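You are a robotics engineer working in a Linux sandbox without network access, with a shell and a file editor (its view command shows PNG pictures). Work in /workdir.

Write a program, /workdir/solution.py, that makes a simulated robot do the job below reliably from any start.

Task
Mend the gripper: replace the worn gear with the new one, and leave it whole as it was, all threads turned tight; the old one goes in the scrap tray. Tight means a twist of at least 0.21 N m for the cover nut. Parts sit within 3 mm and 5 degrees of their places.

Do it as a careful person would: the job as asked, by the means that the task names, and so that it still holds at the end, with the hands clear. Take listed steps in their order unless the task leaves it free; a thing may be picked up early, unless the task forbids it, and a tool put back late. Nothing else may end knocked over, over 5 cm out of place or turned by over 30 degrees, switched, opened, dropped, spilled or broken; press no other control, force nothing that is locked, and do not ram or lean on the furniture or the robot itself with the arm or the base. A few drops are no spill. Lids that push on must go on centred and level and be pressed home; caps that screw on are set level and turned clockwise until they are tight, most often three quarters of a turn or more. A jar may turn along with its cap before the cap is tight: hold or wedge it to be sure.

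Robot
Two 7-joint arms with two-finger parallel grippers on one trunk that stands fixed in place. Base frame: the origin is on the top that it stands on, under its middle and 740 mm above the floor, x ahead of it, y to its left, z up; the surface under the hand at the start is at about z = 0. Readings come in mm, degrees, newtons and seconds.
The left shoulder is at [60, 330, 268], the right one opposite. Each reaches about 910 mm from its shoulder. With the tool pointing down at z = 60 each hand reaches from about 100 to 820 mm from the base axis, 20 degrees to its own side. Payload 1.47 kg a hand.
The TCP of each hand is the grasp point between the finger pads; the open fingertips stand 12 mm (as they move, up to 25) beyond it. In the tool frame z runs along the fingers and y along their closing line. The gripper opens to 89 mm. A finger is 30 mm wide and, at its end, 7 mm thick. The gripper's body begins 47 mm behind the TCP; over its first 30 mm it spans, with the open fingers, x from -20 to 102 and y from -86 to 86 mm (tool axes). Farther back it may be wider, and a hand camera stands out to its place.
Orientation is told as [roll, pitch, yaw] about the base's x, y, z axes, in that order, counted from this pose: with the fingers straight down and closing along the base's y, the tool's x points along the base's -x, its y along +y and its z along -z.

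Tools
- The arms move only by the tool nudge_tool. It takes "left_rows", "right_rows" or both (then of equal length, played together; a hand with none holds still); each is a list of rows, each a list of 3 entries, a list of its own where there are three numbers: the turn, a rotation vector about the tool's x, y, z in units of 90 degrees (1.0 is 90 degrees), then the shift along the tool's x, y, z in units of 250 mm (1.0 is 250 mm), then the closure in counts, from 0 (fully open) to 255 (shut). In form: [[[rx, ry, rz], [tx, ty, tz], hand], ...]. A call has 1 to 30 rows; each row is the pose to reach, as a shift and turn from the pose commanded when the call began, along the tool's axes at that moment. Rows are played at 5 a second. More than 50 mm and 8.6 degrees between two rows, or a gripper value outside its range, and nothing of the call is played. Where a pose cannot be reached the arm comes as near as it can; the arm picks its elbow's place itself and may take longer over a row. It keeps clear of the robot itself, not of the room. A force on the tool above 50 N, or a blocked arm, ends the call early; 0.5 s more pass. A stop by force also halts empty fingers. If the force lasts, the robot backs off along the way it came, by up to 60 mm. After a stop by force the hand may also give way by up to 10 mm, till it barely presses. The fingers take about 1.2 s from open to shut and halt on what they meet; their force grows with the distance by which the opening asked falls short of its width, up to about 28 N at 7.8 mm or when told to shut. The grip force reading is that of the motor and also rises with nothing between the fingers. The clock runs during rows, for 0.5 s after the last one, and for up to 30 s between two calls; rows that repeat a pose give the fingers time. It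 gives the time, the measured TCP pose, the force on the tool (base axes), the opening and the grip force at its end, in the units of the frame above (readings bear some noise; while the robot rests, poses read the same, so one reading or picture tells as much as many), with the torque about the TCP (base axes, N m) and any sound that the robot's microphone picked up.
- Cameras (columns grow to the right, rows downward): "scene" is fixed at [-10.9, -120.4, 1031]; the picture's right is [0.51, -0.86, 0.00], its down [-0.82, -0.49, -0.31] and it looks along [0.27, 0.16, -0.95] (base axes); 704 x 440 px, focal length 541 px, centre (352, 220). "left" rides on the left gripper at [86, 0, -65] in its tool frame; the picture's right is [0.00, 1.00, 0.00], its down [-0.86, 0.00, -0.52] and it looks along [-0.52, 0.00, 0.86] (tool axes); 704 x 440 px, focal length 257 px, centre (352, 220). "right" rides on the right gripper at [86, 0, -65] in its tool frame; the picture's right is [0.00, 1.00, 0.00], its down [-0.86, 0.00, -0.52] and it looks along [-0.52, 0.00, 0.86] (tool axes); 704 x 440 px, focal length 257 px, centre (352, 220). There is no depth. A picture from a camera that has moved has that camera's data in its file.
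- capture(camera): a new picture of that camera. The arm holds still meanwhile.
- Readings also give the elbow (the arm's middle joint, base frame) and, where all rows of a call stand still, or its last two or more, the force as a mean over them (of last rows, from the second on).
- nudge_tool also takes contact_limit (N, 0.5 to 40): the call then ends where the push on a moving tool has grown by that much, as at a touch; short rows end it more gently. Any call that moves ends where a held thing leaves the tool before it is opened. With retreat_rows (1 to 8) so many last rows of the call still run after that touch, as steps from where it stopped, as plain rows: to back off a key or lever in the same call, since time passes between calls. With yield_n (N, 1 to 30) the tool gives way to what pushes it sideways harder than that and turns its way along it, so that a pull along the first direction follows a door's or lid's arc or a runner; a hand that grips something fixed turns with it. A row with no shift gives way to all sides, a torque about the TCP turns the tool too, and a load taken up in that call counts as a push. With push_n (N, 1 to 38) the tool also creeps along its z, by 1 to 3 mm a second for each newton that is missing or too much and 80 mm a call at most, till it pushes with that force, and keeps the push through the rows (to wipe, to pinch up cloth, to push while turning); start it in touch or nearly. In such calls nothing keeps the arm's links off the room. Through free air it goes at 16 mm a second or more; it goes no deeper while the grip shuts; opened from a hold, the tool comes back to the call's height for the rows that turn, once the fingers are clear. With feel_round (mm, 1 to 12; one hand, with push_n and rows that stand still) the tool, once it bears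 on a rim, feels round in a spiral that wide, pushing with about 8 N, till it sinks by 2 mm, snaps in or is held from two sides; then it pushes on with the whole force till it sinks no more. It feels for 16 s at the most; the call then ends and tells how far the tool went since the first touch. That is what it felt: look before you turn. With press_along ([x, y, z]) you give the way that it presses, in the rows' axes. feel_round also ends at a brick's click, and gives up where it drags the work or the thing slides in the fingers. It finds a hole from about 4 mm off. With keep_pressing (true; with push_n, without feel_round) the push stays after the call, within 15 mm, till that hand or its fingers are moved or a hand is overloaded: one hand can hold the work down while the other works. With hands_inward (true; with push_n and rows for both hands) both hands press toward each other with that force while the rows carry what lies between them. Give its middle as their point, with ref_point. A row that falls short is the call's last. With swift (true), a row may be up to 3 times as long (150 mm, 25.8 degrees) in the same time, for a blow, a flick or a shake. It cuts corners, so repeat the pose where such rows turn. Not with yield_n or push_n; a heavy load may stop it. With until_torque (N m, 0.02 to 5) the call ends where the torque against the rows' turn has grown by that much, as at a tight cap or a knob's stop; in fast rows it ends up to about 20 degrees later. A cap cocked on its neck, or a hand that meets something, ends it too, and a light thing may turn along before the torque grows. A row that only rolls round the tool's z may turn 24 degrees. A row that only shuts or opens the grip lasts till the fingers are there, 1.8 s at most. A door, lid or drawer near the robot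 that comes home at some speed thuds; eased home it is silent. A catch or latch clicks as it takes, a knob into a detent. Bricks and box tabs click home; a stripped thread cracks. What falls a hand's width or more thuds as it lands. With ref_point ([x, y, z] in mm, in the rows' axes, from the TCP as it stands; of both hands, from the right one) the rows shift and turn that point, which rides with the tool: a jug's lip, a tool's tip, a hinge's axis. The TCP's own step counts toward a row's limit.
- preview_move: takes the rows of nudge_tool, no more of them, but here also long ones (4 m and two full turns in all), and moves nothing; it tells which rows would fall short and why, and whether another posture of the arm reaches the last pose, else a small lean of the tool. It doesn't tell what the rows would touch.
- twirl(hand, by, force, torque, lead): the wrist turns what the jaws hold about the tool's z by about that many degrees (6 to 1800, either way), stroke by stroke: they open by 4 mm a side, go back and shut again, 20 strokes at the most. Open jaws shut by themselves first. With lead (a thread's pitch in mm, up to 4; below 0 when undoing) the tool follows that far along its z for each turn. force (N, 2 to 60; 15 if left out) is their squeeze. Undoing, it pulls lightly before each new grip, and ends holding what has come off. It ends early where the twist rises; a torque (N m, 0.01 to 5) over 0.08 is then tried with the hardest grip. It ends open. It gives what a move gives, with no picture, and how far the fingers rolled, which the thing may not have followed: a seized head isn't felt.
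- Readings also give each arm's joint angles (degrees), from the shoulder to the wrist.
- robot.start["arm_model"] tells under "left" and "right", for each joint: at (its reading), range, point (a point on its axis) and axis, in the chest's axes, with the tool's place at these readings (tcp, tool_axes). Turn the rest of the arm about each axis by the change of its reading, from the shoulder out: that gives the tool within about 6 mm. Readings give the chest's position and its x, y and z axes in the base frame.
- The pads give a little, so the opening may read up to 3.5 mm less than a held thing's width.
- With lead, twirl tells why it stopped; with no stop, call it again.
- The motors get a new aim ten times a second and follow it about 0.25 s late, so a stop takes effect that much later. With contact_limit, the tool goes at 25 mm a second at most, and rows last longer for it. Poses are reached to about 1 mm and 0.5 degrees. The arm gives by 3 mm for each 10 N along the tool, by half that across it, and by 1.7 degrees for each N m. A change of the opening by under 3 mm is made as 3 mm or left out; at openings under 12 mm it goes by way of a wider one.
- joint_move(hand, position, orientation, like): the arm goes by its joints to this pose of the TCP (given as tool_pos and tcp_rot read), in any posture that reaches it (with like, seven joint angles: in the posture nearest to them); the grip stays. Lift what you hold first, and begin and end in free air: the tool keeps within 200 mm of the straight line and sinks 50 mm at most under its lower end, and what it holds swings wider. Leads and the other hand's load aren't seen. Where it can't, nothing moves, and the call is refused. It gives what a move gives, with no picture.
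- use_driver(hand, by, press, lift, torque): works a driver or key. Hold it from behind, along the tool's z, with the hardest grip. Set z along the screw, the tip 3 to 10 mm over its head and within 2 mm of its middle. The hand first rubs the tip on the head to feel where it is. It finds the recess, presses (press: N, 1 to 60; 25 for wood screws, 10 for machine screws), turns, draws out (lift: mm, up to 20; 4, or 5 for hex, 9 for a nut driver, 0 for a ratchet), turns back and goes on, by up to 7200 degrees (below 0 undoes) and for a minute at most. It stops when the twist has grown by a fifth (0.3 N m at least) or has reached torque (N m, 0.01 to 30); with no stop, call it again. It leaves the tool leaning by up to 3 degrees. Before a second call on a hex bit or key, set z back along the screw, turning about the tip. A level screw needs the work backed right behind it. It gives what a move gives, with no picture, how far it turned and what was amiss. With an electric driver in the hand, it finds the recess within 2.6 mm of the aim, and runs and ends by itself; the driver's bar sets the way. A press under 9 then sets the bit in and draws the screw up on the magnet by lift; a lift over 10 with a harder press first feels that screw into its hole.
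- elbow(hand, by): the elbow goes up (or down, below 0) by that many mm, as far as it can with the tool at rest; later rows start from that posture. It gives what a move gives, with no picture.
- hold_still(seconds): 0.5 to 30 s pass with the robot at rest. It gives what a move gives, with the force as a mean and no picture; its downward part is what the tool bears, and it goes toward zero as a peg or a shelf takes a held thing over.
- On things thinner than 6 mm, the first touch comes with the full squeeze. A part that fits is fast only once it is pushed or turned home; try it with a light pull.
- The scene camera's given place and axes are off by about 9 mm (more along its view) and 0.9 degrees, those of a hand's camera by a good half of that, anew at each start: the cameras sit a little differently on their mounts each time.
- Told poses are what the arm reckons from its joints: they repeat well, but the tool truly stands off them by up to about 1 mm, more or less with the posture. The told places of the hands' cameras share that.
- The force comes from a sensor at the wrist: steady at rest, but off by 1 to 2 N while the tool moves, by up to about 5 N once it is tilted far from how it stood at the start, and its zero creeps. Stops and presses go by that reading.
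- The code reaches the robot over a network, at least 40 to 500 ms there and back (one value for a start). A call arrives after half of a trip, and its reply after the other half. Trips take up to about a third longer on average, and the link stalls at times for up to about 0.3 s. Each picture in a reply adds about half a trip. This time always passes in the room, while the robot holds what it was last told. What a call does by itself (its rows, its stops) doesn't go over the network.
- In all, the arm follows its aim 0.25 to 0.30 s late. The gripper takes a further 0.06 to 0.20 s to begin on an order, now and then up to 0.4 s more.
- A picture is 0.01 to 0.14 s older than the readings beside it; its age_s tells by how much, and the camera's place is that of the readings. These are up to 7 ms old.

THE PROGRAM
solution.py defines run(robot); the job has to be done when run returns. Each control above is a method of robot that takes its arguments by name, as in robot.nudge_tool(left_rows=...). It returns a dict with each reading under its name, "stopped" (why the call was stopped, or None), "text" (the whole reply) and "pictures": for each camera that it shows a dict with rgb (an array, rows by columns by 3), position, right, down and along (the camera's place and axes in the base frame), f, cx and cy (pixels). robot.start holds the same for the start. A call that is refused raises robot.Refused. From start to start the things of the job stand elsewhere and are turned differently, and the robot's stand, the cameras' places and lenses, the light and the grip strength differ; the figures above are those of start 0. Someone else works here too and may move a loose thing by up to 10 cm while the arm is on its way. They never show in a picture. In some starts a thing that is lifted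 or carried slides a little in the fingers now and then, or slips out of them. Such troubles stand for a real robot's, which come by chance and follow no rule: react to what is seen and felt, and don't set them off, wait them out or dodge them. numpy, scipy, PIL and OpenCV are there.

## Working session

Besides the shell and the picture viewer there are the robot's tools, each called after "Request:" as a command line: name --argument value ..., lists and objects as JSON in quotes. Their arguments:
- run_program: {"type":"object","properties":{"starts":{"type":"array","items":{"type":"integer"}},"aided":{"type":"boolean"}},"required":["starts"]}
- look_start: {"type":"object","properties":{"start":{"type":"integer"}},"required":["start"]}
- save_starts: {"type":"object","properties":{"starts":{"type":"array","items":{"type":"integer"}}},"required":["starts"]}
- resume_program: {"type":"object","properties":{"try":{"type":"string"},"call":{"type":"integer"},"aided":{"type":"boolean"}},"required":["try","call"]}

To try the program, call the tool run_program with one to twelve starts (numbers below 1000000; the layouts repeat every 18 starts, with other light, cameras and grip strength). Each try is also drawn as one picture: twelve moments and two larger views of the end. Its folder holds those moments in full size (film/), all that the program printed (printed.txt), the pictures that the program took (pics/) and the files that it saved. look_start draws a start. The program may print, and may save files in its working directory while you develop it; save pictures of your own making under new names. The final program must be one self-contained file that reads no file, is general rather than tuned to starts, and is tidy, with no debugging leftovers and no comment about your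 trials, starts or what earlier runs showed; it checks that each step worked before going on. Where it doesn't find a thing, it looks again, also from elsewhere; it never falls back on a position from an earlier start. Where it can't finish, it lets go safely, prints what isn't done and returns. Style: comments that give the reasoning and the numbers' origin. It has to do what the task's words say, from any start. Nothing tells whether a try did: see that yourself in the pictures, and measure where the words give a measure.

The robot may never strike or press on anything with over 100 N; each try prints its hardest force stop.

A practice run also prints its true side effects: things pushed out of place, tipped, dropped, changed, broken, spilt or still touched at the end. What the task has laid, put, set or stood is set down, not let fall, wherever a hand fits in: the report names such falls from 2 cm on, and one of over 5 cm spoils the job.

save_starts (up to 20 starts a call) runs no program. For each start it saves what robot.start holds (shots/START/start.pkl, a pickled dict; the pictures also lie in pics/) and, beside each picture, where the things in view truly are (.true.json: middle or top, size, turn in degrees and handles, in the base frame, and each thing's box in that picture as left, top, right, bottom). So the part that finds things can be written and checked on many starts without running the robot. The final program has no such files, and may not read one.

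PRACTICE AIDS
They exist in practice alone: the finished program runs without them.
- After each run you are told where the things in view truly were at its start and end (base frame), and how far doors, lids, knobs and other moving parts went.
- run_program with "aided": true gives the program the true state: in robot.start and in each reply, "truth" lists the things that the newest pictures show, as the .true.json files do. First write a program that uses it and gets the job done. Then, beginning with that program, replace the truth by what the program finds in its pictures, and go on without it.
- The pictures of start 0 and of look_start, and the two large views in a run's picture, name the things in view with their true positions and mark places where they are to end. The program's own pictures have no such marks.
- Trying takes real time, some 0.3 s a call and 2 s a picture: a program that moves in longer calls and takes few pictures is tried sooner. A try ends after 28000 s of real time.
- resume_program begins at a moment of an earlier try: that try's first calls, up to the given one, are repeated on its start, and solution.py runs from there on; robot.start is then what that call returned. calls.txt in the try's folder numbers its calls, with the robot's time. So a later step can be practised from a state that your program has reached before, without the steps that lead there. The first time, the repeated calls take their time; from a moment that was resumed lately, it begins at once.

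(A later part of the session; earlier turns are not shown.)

```bash
cd /workdir/dev; ls -la; cat build.sh; cat p1_base.py; cat p2_vision.py
```

```text
total 116
drwxr-xr-x 2 agent agent  4096 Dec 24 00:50 .
drwxr-xr-x 7 agent agent  4096 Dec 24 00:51 ..
-rwxr-xr-x 1 agent agent   252 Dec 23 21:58 build.sh
-rw-r--r-- 1 agent agent  4178 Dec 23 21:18 fit0.py
-rw-r--r-- 1 agent agent  2063 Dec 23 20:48 kin.py
-rwxr-xr-x 1 agent agent   220 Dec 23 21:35 last.sh
-rwxr-xr-x 1 agent agent   345 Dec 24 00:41 lg.sh
-rw-r--r-- 1 agent agent  3475 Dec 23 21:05 lib0.py
-rw-r--r-- 1 agent agent   567 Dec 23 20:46 mont.py
-rw-r--r-- 1 agent agent  1987 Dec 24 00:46 off.py
-rw-r--r-- 1 agent agent   245 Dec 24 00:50 offjob.py
-rw-r--r-- 1 agent agent  1288 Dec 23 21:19 old.py
-rw-r--r-- 1 agent agent  2496 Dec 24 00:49 p1_base.py
-rw-r--r-- 1 agent agent 13441 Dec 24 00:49 p2_vision.py
-rw-r--r-- 1 agent agent  7569 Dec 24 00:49 p3_hand.py
-rw-r--r-- 1 agent agent 31448 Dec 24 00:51 p4_job.py
-rw-r--r-- 1 agent agent  3975 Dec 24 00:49 p9_debug.py
#!/bin/bash
# build.sh [clean]
cd /workdir/dev; cat p1_base.py p2_vision.py p3_hand.py p4_job.py > ../solution.py
[ "$1" = clean ] || cat p9_debug.py >> ../solution.py
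python3 -m py_compile ../solution.py && wc -l ../solution.py; rm -rf ../__pycache__
"""Mend the rack gripper: nuts off, cover off, worn gear into the scrap tray, new gear
into mesh, cover on, nuts tight.

All places come from the hand cameras: a thing is spotted by its colour, then a wire model
of it is fitted to the edges in the picture. The same fit calibrates each camera's mount.
Lengths are in mm and angles in degrees. The parts' sizes and colours were measured in
calibrated hand-camera pictures.
"""
import itertools
import math
from contextlib import suppress
from functools import partial

import cv2
import numpy as np
from scipy.spatial.transform import Rotation


class GiveUp(Exception):
    """The job cannot be carried on; the text says why."""


class Dropped(Exception):
    """The held part has left the fingers."""


# ---------------------------------------------------------------------------- geometry

def from_rotvec(degrees):
    return Rotation.from_rotvec(degrees, degrees=True).as_matrix()


def to_rotvec(matrix):
    return Rotation.from_matrix(matrix).as_rotvec(degrees=True)


def rot_z(angle):
    return from_rotvec([0, 0, angle])


def wrap(angle, period=360.0):
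    return (angle + period / 2) % period - period / 2


def bearing(vector):
    return math.degrees(math.atan2(vector[1], vector[0]))


def apart(a, b):
    """Level distance between two places."""
    return math.hypot(a[0] - b[0], a[1] - b[1])


def at_height(place, z):
    return np.array([place[0], place[1], z], float)


# A thing's pose is [x, y, z, tilt about x, tilt about y, yaw] of the middle of its foot.

def level_pose(place, z=0.0, yaw=0.0):
    return np.array([place[0], place[1], z, 0, 0, yaw], float)


def axes_of(pose):
    return from_rotvec([pose[3], pose[4], 0]) @ rot_z(pose[5])


def pose_of(place, axes):
    normal = axes[:, 2]
    tilt = np.degrees([-normal[1], normal[0]])          # good for the small tilts of a grip
    return np.r_[place, tilt, bearing(axes[:, 0])]


def tilt_of(pose):
    return math.hypot(pose[3], pose[4])


DOWN = np.diag([-1.0, 1.0, -1.0])       # the tool's axes at roll = pitch = yaw = 0
UP = np.array([0.0, 0.0, 1.0])
FULL_OPENING = 88.8


def tool_axes(yaw, lean=0.0):
    """The tool's axes at that yaw, leaning about the fingers' closing line."""
    return rot_z(yaw) @ DOWN @ from_rotvec([0, -lean, 0])


def tip_reach(opening):
    """How far the fingertips stand beyond the TCP; measured by touching the table."""
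    return float(np.interp(opening, [0, 19, 33, 54, 70, 89], [25, 25, 24.5, 21.9, 18.5, 12.1]))


# ---------------------------------------------------------------------------- wire models

# What sets an edge's inner side off from its outer side, as weights of red, green, blue.
ANY, TEAL, YELLOW, RED = (0, 0, 0), (-1, 0, 1), (1, 0, -1), (1, -1, 0)


def ring(radius, count=24, middle=(0, 0)):
    """A shape is an array of points on its rim, each with the outward direction."""
    angles = np.arange(count) * 2 * np.pi / count
    outward = np.c_[np.cos(angles), np.sin(angles)]
    return np.c_[middle + radius * outward, outward]


def polygon(corners, spacing):
    """The shape with these corners, given counter-clockwise."""
    rows = []
    for a, b in zip(np.array(corners, float), np.roll(corners, -1, axis=0)):
        length = np.linalg.norm(b - a)
        count = max(1, round(length / spacing))
        rows += [[*(a + (b - a) * (k + 0.5) / count), (b - a)[1] / length, (a - b)[0] / length]
                 for k in range(count)]
    return np.array(rows)


def rectangle(x0, x1, y0, y1, spacing=6.0):
    return polygon([(x0, y0), (x1, y0), (x1, y1), (x0, y1)], spacing)


def toothed_wheel():
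    """Twelve teeth of module 2.5, one of them along x."""
    flank = [(11.7, 2.0), (14.8, 1.8), (17.4, 0.7)]
    tooth = [(r, -half) for r, half in flank] + flank[::-1]
    return polygon([rot_z(30 * k)[:2, :2] @ point for k in range(12) for point in tooth], 3.0)


def outline(shape, z, colour=ANY, facing=0):
    """Edge samples: point, outward direction, colour, and whether the wall under the edge
    must face the camera (1), face away (-1) or may do either."""
    n = len(shape)
    return np.c_[shape[:, :2], np.full(n, z), shape[:, 2:], np.zeros(n),
                 np.tile(colour, (n, 1)), np.full(n, facing)]


def silhouette(shape, foot, top, colour):
    """A slab ends at its foot on the camera's side and at its top on the far side."""
    return np.vstack([outline(shape, foot, colour, 1), outline(shape, top, colour, -1)])


class Model:
    """Edges to fit, and boxes (low corner, high corner) that may hide them."""

    def __init__(self, edges, boxes=()):
        self.edges = np.vstack(edges)
        self.boxes = np.array(boxes, float).reshape(-1, 2, 3)

    def joined(self, other, offset):
        edges = other.edges + np.r_[offset, np.zeros(7)]
        return Model([self.edges, edges], [*self.boxes, *(other.boxes + offset)])


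# The parts' walls mirror what is near them, so only the edges of their top faces are used.
NUT = Model([outline(ring(13.8, 32), 15.8, YELLOW), outline(ring(3.6, 8), 16)])
COVER = Model([outline(rectangle(-38, 38, -73, 73), 5, TEAL), outline(ring(18), 21)],
              [[(-17, -17, 5), (17, 17, 20)]])
GEAR = Model([outline(toothed_wheel(), 10), outline(ring(9), 22), outline(ring(4.5, 12), 22)],
             [[(-8.5, -8.5, 10), (8.5, 8.5, 21)]])
TRAY = Model([outline(rectangle(-50.4, 50.4, -65.4, 65.4), 30, RED)])

# The fixture's frame has its origin on the table under the gear's pin, x towards the motor
# and y along the two studs.
GEAR_SEAT, PIN_TOP = 39.0, 59.0
COVER_SEAT, NUT_SEAT, THREAD_START, STUD_TOP = 50.0, 55.0, 61.0, 71.0
STUDS = (-62.0, 62.0)
FIXTURE_EXTENT = np.array([(-106, -90), (100, 90)])
FIXTURE_TOP = 76.0
PLATE = Model([silhouette(rectangle(-95, 100, -90, 90), 0, 8, YELLOW)],
              [[(-39, -74, 8), (39, 74, 54)],           # housing
               [(38, -36, 8), (78, 36, 74)],            # motor
               [(76, -42, 8), (90, 42, 78)],            # its bracket
               [(-106, -56, 8), (-38, 56, 55)]])        # jaws and their rail
# The jaws stand here when a gear with a tooth along x meshes with both racks.
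JAWS = (-44.0, 44.0)
JAW = Model([outline(rectangle(-104, -56, -5.8, 5.8, 3.0), 56.2)])
PITCH_RADIUS = 15.0
WHOLE = PLATE.joined(COVER, (0, 0, COVER_SEAT))
for stud, jaw in zip(STUDS, JAWS):
    WHOLE = WHOLE.joined(NUT, (0, stud, NUT_SEAT)).joined(JAW, (0, jaw, 0))


# ---------------------------------------------------------------------------- pictures

# Top views share one grid: rows run along the base's x, columns along its y.
GRID_CORNER, GRID_STEP, GRID_SHAPE = np.array([-100.0, -900.0]), 2.0, (520, 900)
GRID = GRID_CORNER + GRID_STEP * np.dstack(np.indices(GRID_SHAPE))


def cell_of(place):
    index = np.round((np.asarray(place)[..., :2] - GRID_CORNER) / GRID_STEP).astype(int)
    index = np.clip(index, 0, np.array(GRID_SHAPE) - 1)
    return index[..., 0], index[..., 1]


# Colours are told by two tints, log(green / red) and log(green / blue), less those of the
# table. That takes out shadows and the camera's colour cast. Measured: table within 0.06
# (its glare down to -0.15, -0.07), grey (-0.24, -0.08), teal (0.85, -0.22),
# brass (-0.4, 0.5), brown (-0.7, 0.3), red (-1.4, 0).
COLOURS = {
    "table": lambda a, b: (a > -0.16) & (a < 0.14) & (abs(b) < 0.11),
    "grey": lambda a, b: (a < -0.17) & (a > -0.36) & (b < 0.03) & (b > -0.2),
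    "teal": lambda a, b: (a > 0.25) & (b < -0.08),
    "brass": lambda a, b: (a < -0.2) & (a > -1.0) & (b > 0.1),
    "red": lambda a, b: (a < -0.85) & (b < 0.3),
}


def hidden(eye, points, boxes):
    """Which of the points the boxes hide from the eye."""
    rays = (points - eye)[:, None, None] + 1e-9
    cuts = (boxes - eye)[None] / rays
    enter, leave = cuts.min(axis=2).max(axis=2), cuts.max(axis=2).min(axis=2)
    return ((enter < leave) & (enter < 0.995) & (leave > 0)).any(axis=1)


def finger_boxes(opening):
    """Pads, their holders and the links, in the tool's frame, with a millimetre to spare."""
    tip, half = tip_reach(opening), opening / 2
    one = [[(-16, half - 0.5, tip - 25), (16, half + 10, tip + 1)],
           [(-18, half - 0.5, tip - 45), (18, half + 16, tip - 20)],
           [(-20, min(half, 35) - 1, -70), (20, 90, tip - 38)]]
    return np.concatenate([one, np.multiply(one, (1, -1, 1))])


class Shot:
    """A picture of a hand's camera, with the tool's pose at that time."""

    def __init__(self, hand):
        picture = hand.robot.capture(camera=hand.side)["pictures"][hand.side]
        self.hand, self.p, self.R, self.opening = hand, hand.p, hand.R, hand.opening
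        self.f = picture["f"]
        self.centre = np.array([picture["cx"], picture["cy"]]) - 0.5    # pixel 0 is centred on 0.5
        self.rgb = cv2.GaussianBlur(np.float32(picture["rgb"]), (0, 0), 0.6)
        self.screens = [(self.p, self.R, finger_boxes(self.opening))]

    def camera(self, mount=None):
        """Its place and its axes (right, down, along) in the base frame."""
        mount = self.hand.mount if mount is None else mount
        return (self.p + self.R @ (self.hand.camera_place + mount[:3]),
                self.R @ self.hand.camera_axes @ from_rotvec(mount[3:]))

    def project(self, points, mount=None):
        eye, axes = self.camera(mount)
        rays = (points - eye) @ axes
        return self.centre + self.f * rays[..., :2] / np.maximum(rays[..., 2:], 1.0)

    def mask(self, colour, z):
        """Where that colour lies on the grid, if it lies at height z."""
        log = np.log(cv2.GaussianBlur(self.rgb, (0, 0), 0.8) + 6)
        a, b = log[..., 1] - log[..., 0], log[..., 1] - log[..., 2]
        lit = self.rgb.max(axis=2) > 22             # darker pixels are mostly grain
        if self.hand.table_tint is None:
            green = lit & (a > 0.12) & (a < 0.45) & (b > 0) & (b < 0.3)
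            self.hand.table_tint = np.median(a[green]), np.median(b[green])
        found = lit & COLOURS[colour](a - self.hand.table_tint[0], b - self.hand.table_tint[1])
        pixels = self.project(np.dstack([GRID, np.full(GRID_SHAPE, z)]))
        return cv2.remap(np.uint8(found), np.float32(np.clip(pixels, -9, 9999)), None, cv2.INTER_NEAREST)

    def blobs(self, colour, z, size, slack=0.25):
        """Level poses of the patches of that colour and about that size (width, length)."""
        mask = cv2.morphologyEx(self.mask(colour, z), cv2.MORPH_CLOSE, np.ones((3, 3), np.uint8))
        poses = []
        for contour in cv2.findContours(mask, cv2.RETR_EXTERNAL, cv2.CHAIN_APPROX_SIMPLE)[0]:
            corners = GRID_CORNER + GRID_STEP * cv2.boxPoints(cv2.minAreaRect(contour))[:, ::-1]
            sides = sorted(np.diff(corners[:3], axis=0), key=np.linalg.norm)
            if np.all(abs(np.linalg.norm(sides, axis=1) - size) < 5 + slack * np.array(size)):
                poses.append(level_pose(corners.mean(axis=0), 0, bearing(sides[0])))
        return poses

    def trace(self, model, pose, mount=None):
        """The model's edges in view: their samples, pixels and outward directions there."""
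        axes, eye = axes_of(pose), self.camera(mount)[0]
        edges = model.edges
        points, outward = edges[:, :3] @ axes.T + pose[:3], edges[:, 3:6] @ axes.T
        pixels = self.project(points, mount)
        along = self.project(points + 0.1 * np.cross(axes[:, 2], outward), mount) - pixels
        across = along[:, ::-1] * (1, -1) / (np.linalg.norm(along, axis=1)[:, None] + 1e-9)
        across *= np.sign(((self.project(points + 0.1 * outward, mount) - pixels) * across).sum(axis=1))[:, None]
        # The gripper's body fills the picture's lowest 25 rows.
        seen = np.all((pixels > 4) & (pixels < 2 * self.centre - (4, 25)), axis=1)
        seen &= edges[:, 9] * ((eye - points) * outward).sum(axis=1) >= 0
        for place, frame, boxes in [(pose[:3], axes, model.boxes), *self.screens]:
            seen &= ~hidden((eye - place) @ frame, (points - place) @ frame, boxes)
        return edges[seen], pixels[seen], across[seen]

    def contrast(self, edges, pixels, across, offsets):
        """The step in colour over one pixel at these offsets across each edge, relative to
        the brightness there, so that edges in the hand's shadow count too."""
        def colours(shift):
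            spots = pixels[:, None] + (offsets[:, None] + shift) * across[:, None]
            sideways = across[:, None, ::-1] * (0.7, -0.7)
            return sum(cv2.remap(self.rgb, np.float32(spots + k * sideways), None, cv2.INTER_CUBIC,
                                 borderMode=cv2.BORDER_REPLICATE) for k in (-1, 0, 1)) / 3
        inner, outer = colours(-0.5), colours(0.5)
        weights = edges[:, None, 6:9]
        step = np.where(weights.any(axis=2), ((inner - outer) * weights).sum(axis=2),
                        np.linalg.norm(inner - outer, axis=2))
        return step / (inner.mean(axis=(1, 2)) + 20)[:, None]

    def match(self, model, pose, mount, reach):
        """For each edge sample in view, the strongest edge within reach (pixels).
        Gives the samples that have one, its pixel and direction, and the number in view."""
        edges, pixels, across = self.trace(model, pose, mount)
        if not len(edges):
            return edges, pixels, across, 0
        offsets = np.arange(-reach - 0.5, reach + 0.6, 0.5)
        score = self.contrast(edges, pixels, across, offsets)
        best, rows = score[:, 1:-1].argmax(axis=1) + 1, np.arange(len(edges))
        before, peak, after = (score[rows, best + k] for k in (-1, 0, 1))
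        good = (peak >= before) & (peak >= after) & (peak > 0.05)       # grain stays under 0.04
        offset = offsets[best] + 0.25 * (before - after) / np.minimum(before - 2 * peak + after, -1e-9)
        return edges[good], (pixels + offset[:, None] * across)[good], across[good], len(edges)


def fit(shots, model, pose, spread, reaches=(3, 2, 1.5), mount_spread=np.zeros(6)):
    """Moves the model onto the pictures' edges, looking for them within ever smaller reaches.
    The spreads say how far the pose and the camera's mount may be off; 0 holds a value fast.
    Gives the pose, the mount and the share of the edges in view that lie within 0.7 pixels."""
    first, spread = np.r_[pose, shots[0].hand.mount], np.r_[spread, mount_spread]
    free = np.flatnonzero(spread)
    values = first.copy()

    def misses(values):
        axes = axes_of(values)
        return np.concatenate([
            ((shot.project(edges[:, :3] @ axes.T + values[:3], values[6:]) - pixels) * across).sum(axis=1)
            for shot, (edges, pixels, across, _) in zip(shots, matches)])

    for reach in reaches:
        matches = [shot.match(model, values[:6], values[6:], reach) for shot in shots]
        miss = misses(values)
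        slopes = np.stack([(misses(values + 1e-3 * np.eye(12)[i]) - miss) / 1e-3 for i in free], axis=1)
        # The edges' errors are not independent; together they weigh like errors of one pixel.
        stiffness, step = spread[free] ** -2.0, np.zeros(len(free))
        for scale in np.geomspace(reach / 2, max(0.3, reach / 12), 6):
            weights = 1 / (1 + ((miss + slopes @ step) / scale) ** 2)       # stray edges fade out
            step = -np.linalg.solve(slopes.T @ (weights[:, None] * slopes) + np.diag(stiffness),
                                    slopes.T @ (weights * miss) + stiffness * (values - first)[free])
        values[free] += step
    in_view = sum(match[3] for match in matches)
    return values[:6], values[6:], np.sum(abs(misses(values)) < 0.7) / max(in_view, 20)


def best_of(shot, model, poses):
    """The pose whose edges show the most contrast: a start for a fit among look-alike edges."""
    def strength(pose):
        edges, pixels, across = shot.trace(model, pose)
        return np.minimum(shot.contrast(edges, pixels, across, np.zeros(1)), 0.3).mean() if len(edges) else 0
    return max(poses, key=strength)
```

```bash
cd /workdir/dev; cat p3_hand.py; cat p9_debug.py; cat lg.sh; cat off.py; cat offjob.py
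```

```text
# ---------------------------------------------------------------------------- the arms

# Level reach from the shoulder with the tool upright, from the arm's model with a margin.
# Nearer than that the elbow is folded; each degree of lean then gains 4.3 mm.
NEAR, FAR, GAIN_BY_LEAN, MOST_LEAN = 235.0, 670.0, 4.3, 32.0
ROLL_RANGE = 140.0                      # of the last joint's 175; the elbow's drift takes the rest
SHUT = 255


class Hand:
    """One arm, moved in base coordinates."""

    def __init__(self, robot, side):
        self.robot, self.side = robot, side
        self.sign = 1 if side == "left" else -1
        start = robot.start
        self.shoulder = (np.array(start["chest position"]) + np.array(start["chest axes"]).T
                         @ start["arm_model"][side]["point"][0])
        self.closure, self.held = 0, None
        self.read(start)
        self.aim_p, self.aim_R = self.p, self.R
        picture = start["pictures"][side]
        self.camera_place = self.R.T @ (picture["position"] - self.p)
        told_axes = np.c_[picture["right"], picture["down"], picture["along"]]
        self.camera_axes = Rotation.from_matrix(self.R.T @ told_axes).as_matrix()
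        self.mount = np.zeros(6)        # the camera's true shift and turn from that told place
        self.table_tint = None

    def read(self, reply):
        """Takes a reply's readings. Gives why its call stopped, or None."""
        self.p = np.array(reply[self.side + "_tool_pos"], float)
        angles = reply[self.side + "_tcp_rot"]
        self.R = Rotation.from_euler("xyz", angles, degrees=True).as_matrix() @ DOWN
        self.yaw = float(angles[2])
        self.torque = np.array(reply[self.side + "_wrist_torque"], float)
        self.opening = float(reply[self.side + "_gripper_width"])
        joints = reply[self.side + "_joint angles"]
        self.swivel, self.roll = float(joints[2]), float(joints[6])
        return reply.get("stopped")

    def reaches(self, place, lean=0.0):
        """Also for an array of places. Near the other shoulder the arm would have to duck."""
        own, other = (np.linalg.norm(place[..., :2] - self.shoulder[:2] * (1, k), axis=-1) for k in (1, -1))
        return (own >= NEAR - GAIN_BY_LEAN * lean) & (own <= FAR) & (other >= 210)

    def lean_for(self, place):
        return float(np.clip((NEAR - apart(place, self.shoulder)) / GAIN_BY_LEAN, 0, MOST_LEAN))

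    def facing(self, place):
        """The yaw with the camera beyond the place: the last joint is then in mid range,
        and a lean takes the wrist straight away from the shoulder."""
        return bearing(place[:2] - self.shoulder[:2]) + 180

    def turn_to(self, place, yaw):
        """The turn to that yaw which suits the last joint, and that joint's angle after it."""
        swing = wrap(self.facing(place) - self.facing(self.p))
        roll = wrap(self.roll + self.sign * (yaw - self.yaw - swing))
        return self.sign * (roll - self.roll) + swing, roll

    def play(self, poses, **options):
        """One call through these poses. Gives why it stopped, or None."""
        rows = [[(to_rotvec(self.aim_R.T @ R) / 90).tolist(), (self.aim_R.T @ (p - self.aim_p) / 250).tolist(),
                 self.closure] for p, R in poses]
        stopped = self.read(self.robot.nudge_tool(**{self.side + "_rows": rows}, **options))
        # Rows count from the commanded pose, which is never told. The measured one is off it
        # by half a millimetre of stick and slip, so only a part of a small error is believed.
        place, axes = poses[-1]
        trust = 1.0 if stopped or np.linalg.norm(self.p - place) > 1.5 else 0.35
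        self.aim_p = place + trust * (self.p - place)
        self.aim_R = axes @ from_rotvec(trust * to_rotvec(axes.T @ self.R))
        if self.held and self.opening < self.held.width / 3:
            raise Dropped()
        return stopped

    def follow(self, places, yaw=None, lean=None, step=35.0, **options):
        """Along straight lines through the places, by step a row, taking up the yaw and the
        lean (about the fingers' closing line) on the way. Gives why it stopped, or None."""
        first_yaw = bearing(self.aim_R[:, 1]) - 90
        turn = 0.0 if yaw is None else self.turn_to(places[-1], yaw)[0] + wrap(self.yaw - first_yaw)
        tilt = to_rotvec(tool_axes(first_yaw).T @ self.aim_R)
        change = np.zeros(3) if lean is None else (0, -lean, 0) - tilt
        corners = np.array([self.aim_p, *places], float)
        lengths = np.r_[0, np.cumsum(np.linalg.norm(np.diff(corners, axis=0), axis=1) + 1e-6)]
        # A row may turn by 8.6 degrees at the most.
        count = math.ceil(max(lengths[-1] / step, (abs(turn) + np.linalg.norm(change)) / 7))
        poses = [(np.array([np.interp(share * lengths[-1], lengths, axis) for axis in corners.T]),
                  tool_axes(first_yaw + share * turn) @ from_rotvec(tilt + share * change))
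                 for share in np.arange(1, count + 1) / count]
        for first in range(0, count, 24):               # 24 rows stay under half a turn
            chunk = poses[first:first + 24]
            stopped = self.play(chunk + chunk[-1:], **options)      # the arm lags by over a row
            if stopped:
                return stopped
            place, axes = chunk[-1]
            if np.linalg.norm(place - self.p) > 10 or np.linalg.norm(to_rotvec(axes.T @ self.R)) > 1.5:
                return "the arm fell short"
        return None

    def shift(self, rise, **options):
        """Straight up or down. Gives why it stopped, or None."""
        return self.follow([self.aim_p + rise * UP], **options)

    def use(self, control, **arguments):
        """Calls a control that moves the arm by itself."""
        reply = control(hand=self.side, **arguments)
        self.read(reply)
        self.aim_p, self.aim_R = self.p, self.R
        return reply

    def go(self, places, yaw=None, lean=None, step=35.0):
        """A move through free air; if it is stopped, one more try at a creeping pace."""
        if self.follow(places, yaw, lean, step):
            rest = [at_height(self.p, max(self.p[2], *(p[2] for p in places))), *places[-2:]]
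            stopped = self.follow(rest, yaw, lean, 5.0, contact_limit=15)
            if stopped:
                raise GiveUp(f"the {self.side} arm's way is not free ({stopped})")

    def travel(self, place, yaw=None, lean=0.0):
        """Up, across and down, so that the hand crosses at the greater of the two heights."""
        top = max(self.p[2], place[2])
        if top > self.p[2] + 3:
            self.go([at_height(self.p, top)])
        self.go([at_height(place, top), place], yaw, lean)
        if abs(self.swivel) > 70:       # an elbow that has sagged sideways could sweep the table
            self.use(self.robot.elbow, by=200)

    def stay(self, **options):
        return self.play([(self.aim_p, self.aim_R)] * 2, **options)

    def open(self, opening):
        self.held, self.closure = None, round(SHUT * (1 - opening / FULL_OPENING))
        self.stay()

    def shut(self):
        self.closure = SHUT
        self.stay()

    def twirl(self, **arguments):
        """Gives why it stopped (an empty text for no stop) and how far the fingers rolled."""
        self.held = None
        reply = self.use(self.robot.twirl, **arguments)
        stopped = reply["stopped"] or ""
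        self.closure = SHUT if "still held" in stopped else round(SHUT * (1 - self.opening / FULL_OPENING))
        return stopped, abs(float(reply["fingers rolled"]))



# ======================= development harness (not part of the final file)
import pickle, traceback, functools, time as _time
np.set_printoptions(precision=2, suppress=True, linewidth=220)
_LOG = open("log.txt", "w"); _REC = []; _ST = {"t": 0, "depth": 0, "n": 0, "truth": None, "ctx": []}
def _log(*a):
    print(f"{_ST['n']:4d} {_ST['t']:6.1f}", "  " * _ST["depth"], *a, file=_LOG, flush=True)
def _fmt(x):
    if isinstance(x, (Hand,)): return x.side
    if isinstance(x, Thing): return x.name
    if isinstance(x, Shot): return f"shot{getattr(x,'n','')}"
    if isinstance(x, Model): return "model"
    if isinstance(x, (float, np.floating)): return f"{x:.2f}"
    if isinstance(x, (tuple, list)): return "(" + ",".join(_fmt(i) for i in x) + ")"
    return str(x)
class _Spy:
    def __init__(s, robot): s._r = robot; s.start = robot.start; s.Refused = robot.Refused
    def __getattr__(s, name):
        f = getattr(s._r, name)
        def call(**k):
            r = f(**k); _ST["n"] += 1; _ST["t"] = r.get("t", _ST["t"])
            if name == "capture": _ST["truth"] = r.get("truth"); _ST["pic"] = r["pictures"][k["camera"]]; return r
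            side = k.get("hand") or ("left" if "left_rows" in k else "right")
            extra = " | ".join(l for l in r["text"].split("\n") if not l.startswith(("left_", "right_", "chest", "t:", "right joints", "left joints", "truth")))
            opts = {a: b for a, b in k.items() if not a.endswith("_rows")}
            _log(f". {name[:5]} {side[0]} {len(k.get(side + '_rows', []))}r {opts or ''} p", r[side + "_tool_pos"], r[side + "_tcp_rot"], "w", r[side + "_gripper_width"],
                 "F", r[side + "_contact_force"], "Tz", r[side + "_wrist_torque"][2], "q", [round(q) for q in r[side + "_joint angles"]], extra[:260])
            return r
        return call
def _trace(cls, name):
    f = getattr(cls, name)
    @functools.wraps(f)
    def g(self, *a, **k):
        _log(f"> {name}", _fmt(a), k or ""); _ST["depth"] += 1; _ST["ctx"].append(name)
        try: r = f(self, *a, **k)
        except BaseException as e:
            _ST["depth"] -= 1; _ST["ctx"].pop(); _log(f"! {name}", repr(e)); raise
        _ST["depth"] -= 1; _ST["ctx"].pop()
        if r is not None: _log(f"< {name}", _fmt(r))
        return r
    setattr(cls, name, g)
for _n, _f in list(vars(Job).items()):
    if callable(_f) and _n not in ("__init__", "on_fixture", "from_fixture", "room", "rest_spot", "held_pose", "stance", "home", "steps", "roomiest", "look", "measure", "note_grip"): _trace(Job, _n)
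_shot_init = Shot.__init__
def _si(self, hand):
    _shot_init(self, hand); self.n = _ST["n"]
    pic = dict(_ST["pic"]); pic.pop("rgb")
    held = hand.held
    _REC.append(dict(n=self.n, side=hand.side, pic=pic, p=hand.p, R=hand.R, w=hand.opening, mount=hand.mount.copy(), tint=hand.table_tint, ctx=list(_ST["ctx"]),
                     cam=(hand.camera_place, hand.camera_axes), truth=_ST["truth"], held=held and (held.name, held.in_hand), fixture=_ST["job"].fixture,
                     poses={t.name: t.pose for t in _ST["job"].things}))
    if _ST["truth"]:
        _log("  TRUE", "; ".join(f"{t['name']} {t['centre']} z{t['foot_top_z'][0]} y{t['yaw']} t{t['tilt']}" for t in _ST["truth"] if "centre" in t and any(k in t["name"] for k in ("gear", "cover", "tray"))).replace(".0", ""))
Shot.__init__ = _si
_job_init = Job.__init__
def _ji(self, robot): _job_init(self, robot); _ST["job"] = self
Job.__init__ = _ji
_fit = fit
def fit(shots, model, pose, spread, *a, **k):
    r = _fit(shots, model, pose, spread, *a, **k)
    _log("  fit", _fmt(shots), [n for n, m in globals().items() if m is model], r[0], "d", r[0] - pose, f"sup {r[2]:.2f}", r[1] if len(shots) > 1 else "")
    return r
_run = run
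def run(robot):
    try: _run(_Spy(robot))
    except Exception:
        print(traceback.format_exc()[-900:]); _log(traceback.format_exc())
    pickle.dump(_REC, open("rec.pkl", "wb"))
    print("calls", _ST["n"], "t", _ST["t"])
#!/bin/bash
# lg.sh run from to [width]
awk -v a=$2 -v b=$3 '$1>=a && $1<=b' /workdir/runs/$1/log.txt | sed -E -e "s/\{'hand': '(right|left)', //" -e 's/ +/ /g' -e 's/; the commanded pose.*//' -e 's/the force on the tool changed by as much as was asked/CONTACT/' -e 's/stopped in row ([0-9]+) \((right|left) hand\)/stop@\1/' | cut -c1-${4:-230}
# offline helpers
import sys,pickle,json,glob,types,time
import numpy as np
src=open('/workdir/dev/p1_base.py').read()+open('/workdir/dev/p2_vision.py').read()
exec(src)
np.set_printoptions(precision=2,suppress=True,linewidth=200)
import math
a_=math.asin(0.517)
class FakeHand:
    def __init__(s,side):
        s.side=side; s.mount=np.zeros(6); s.table_tint=None; s.camera_place=np.array([86.3,0,-64.5])
        s.camera_axes=np.array([[0,1,0],[-math.cos(a_),0,-math.sin(a_)],[-math.sin(a_),0,math.cos(a_)]]).T
def mkshot(h,r):
    h.robot=types.SimpleNamespace(capture=lambda camera:{'pictures':{camera:r['pic']}})
    h.p,h.R,h.opening=r['p'],r['R'],r['w']
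    s=Shot(h); s.raw=r['pic']['rgb']; return s
def draw(s,items,sc=2,crop=None):
    im=cv2.resize(s.raw,None,fx=sc,fy=sc,interpolation=cv2.INTER_CUBIC)
    for model,pose in items:
        e,px,_=s.trace(model,pose)
        for p in px: cv2.circle(im,tuple(((p+.5)*sc-.5).round().astype(int)),1,(255,0,255),-1)
    if crop is not None:
        c=((s.project(np.array(crop[0],float))+.5)*sc).astype(int); h=crop[1]
        im=cv2.getRectSubPix(im,(2*h,2*h),(float(c[0]),float(c[1])))
    return im
def mont(ims,cols,out='/tmp/m.png'):
    h=max(i.shape[0] for i in ims); w=max(i.shape[1] for i in ims)
    W=np.zeros((h*((len(ims)+cols-1)//cols),w*cols,3),np.uint8)
    for k,i in enumerate(ims): W[h*(k//cols):h*(k//cols)+i.shape[0],w*(k%cols):w*(k%cols)+i.shape[1]]=i
    cv2.imwrite(out,W[...,::-1])
def load(run):
    d='/workdir/runs/'+run
    rec=pickle.load(open(d+'/rec.pkl','rb'))
    files=sorted(f for f in glob.glob(d+'/pics/*.png') if '/000_' not in f)
    out=[]
    for r,f in zip(rec,files):
        r['pic']['rgb']=cv2.imread(f)[...,::-1].copy(); r['file']=f
        h=FakeHand(r['side']); h.mount=r['mount']; h.table_tint=r['tint']; h.camera_place,h.camera_axes=r['cam']
        s=mkshot(h,r); s.r=r; out.append(s)
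    return out
def true(s,name): return [t for t in (s.r['truth'] or []) if t['name']==name]
exec(open('/workdir/dev/off.py').read())
exec(open('/workdir/dev/p3_hand.py').read()+open('/workdir/dev/p4_job.py').read())
def mkjob():
    st=pickle.load(open('/workdir/shots/0/start.pkl','rb'))
    return Job(types.SimpleNamespace(start=st))
```

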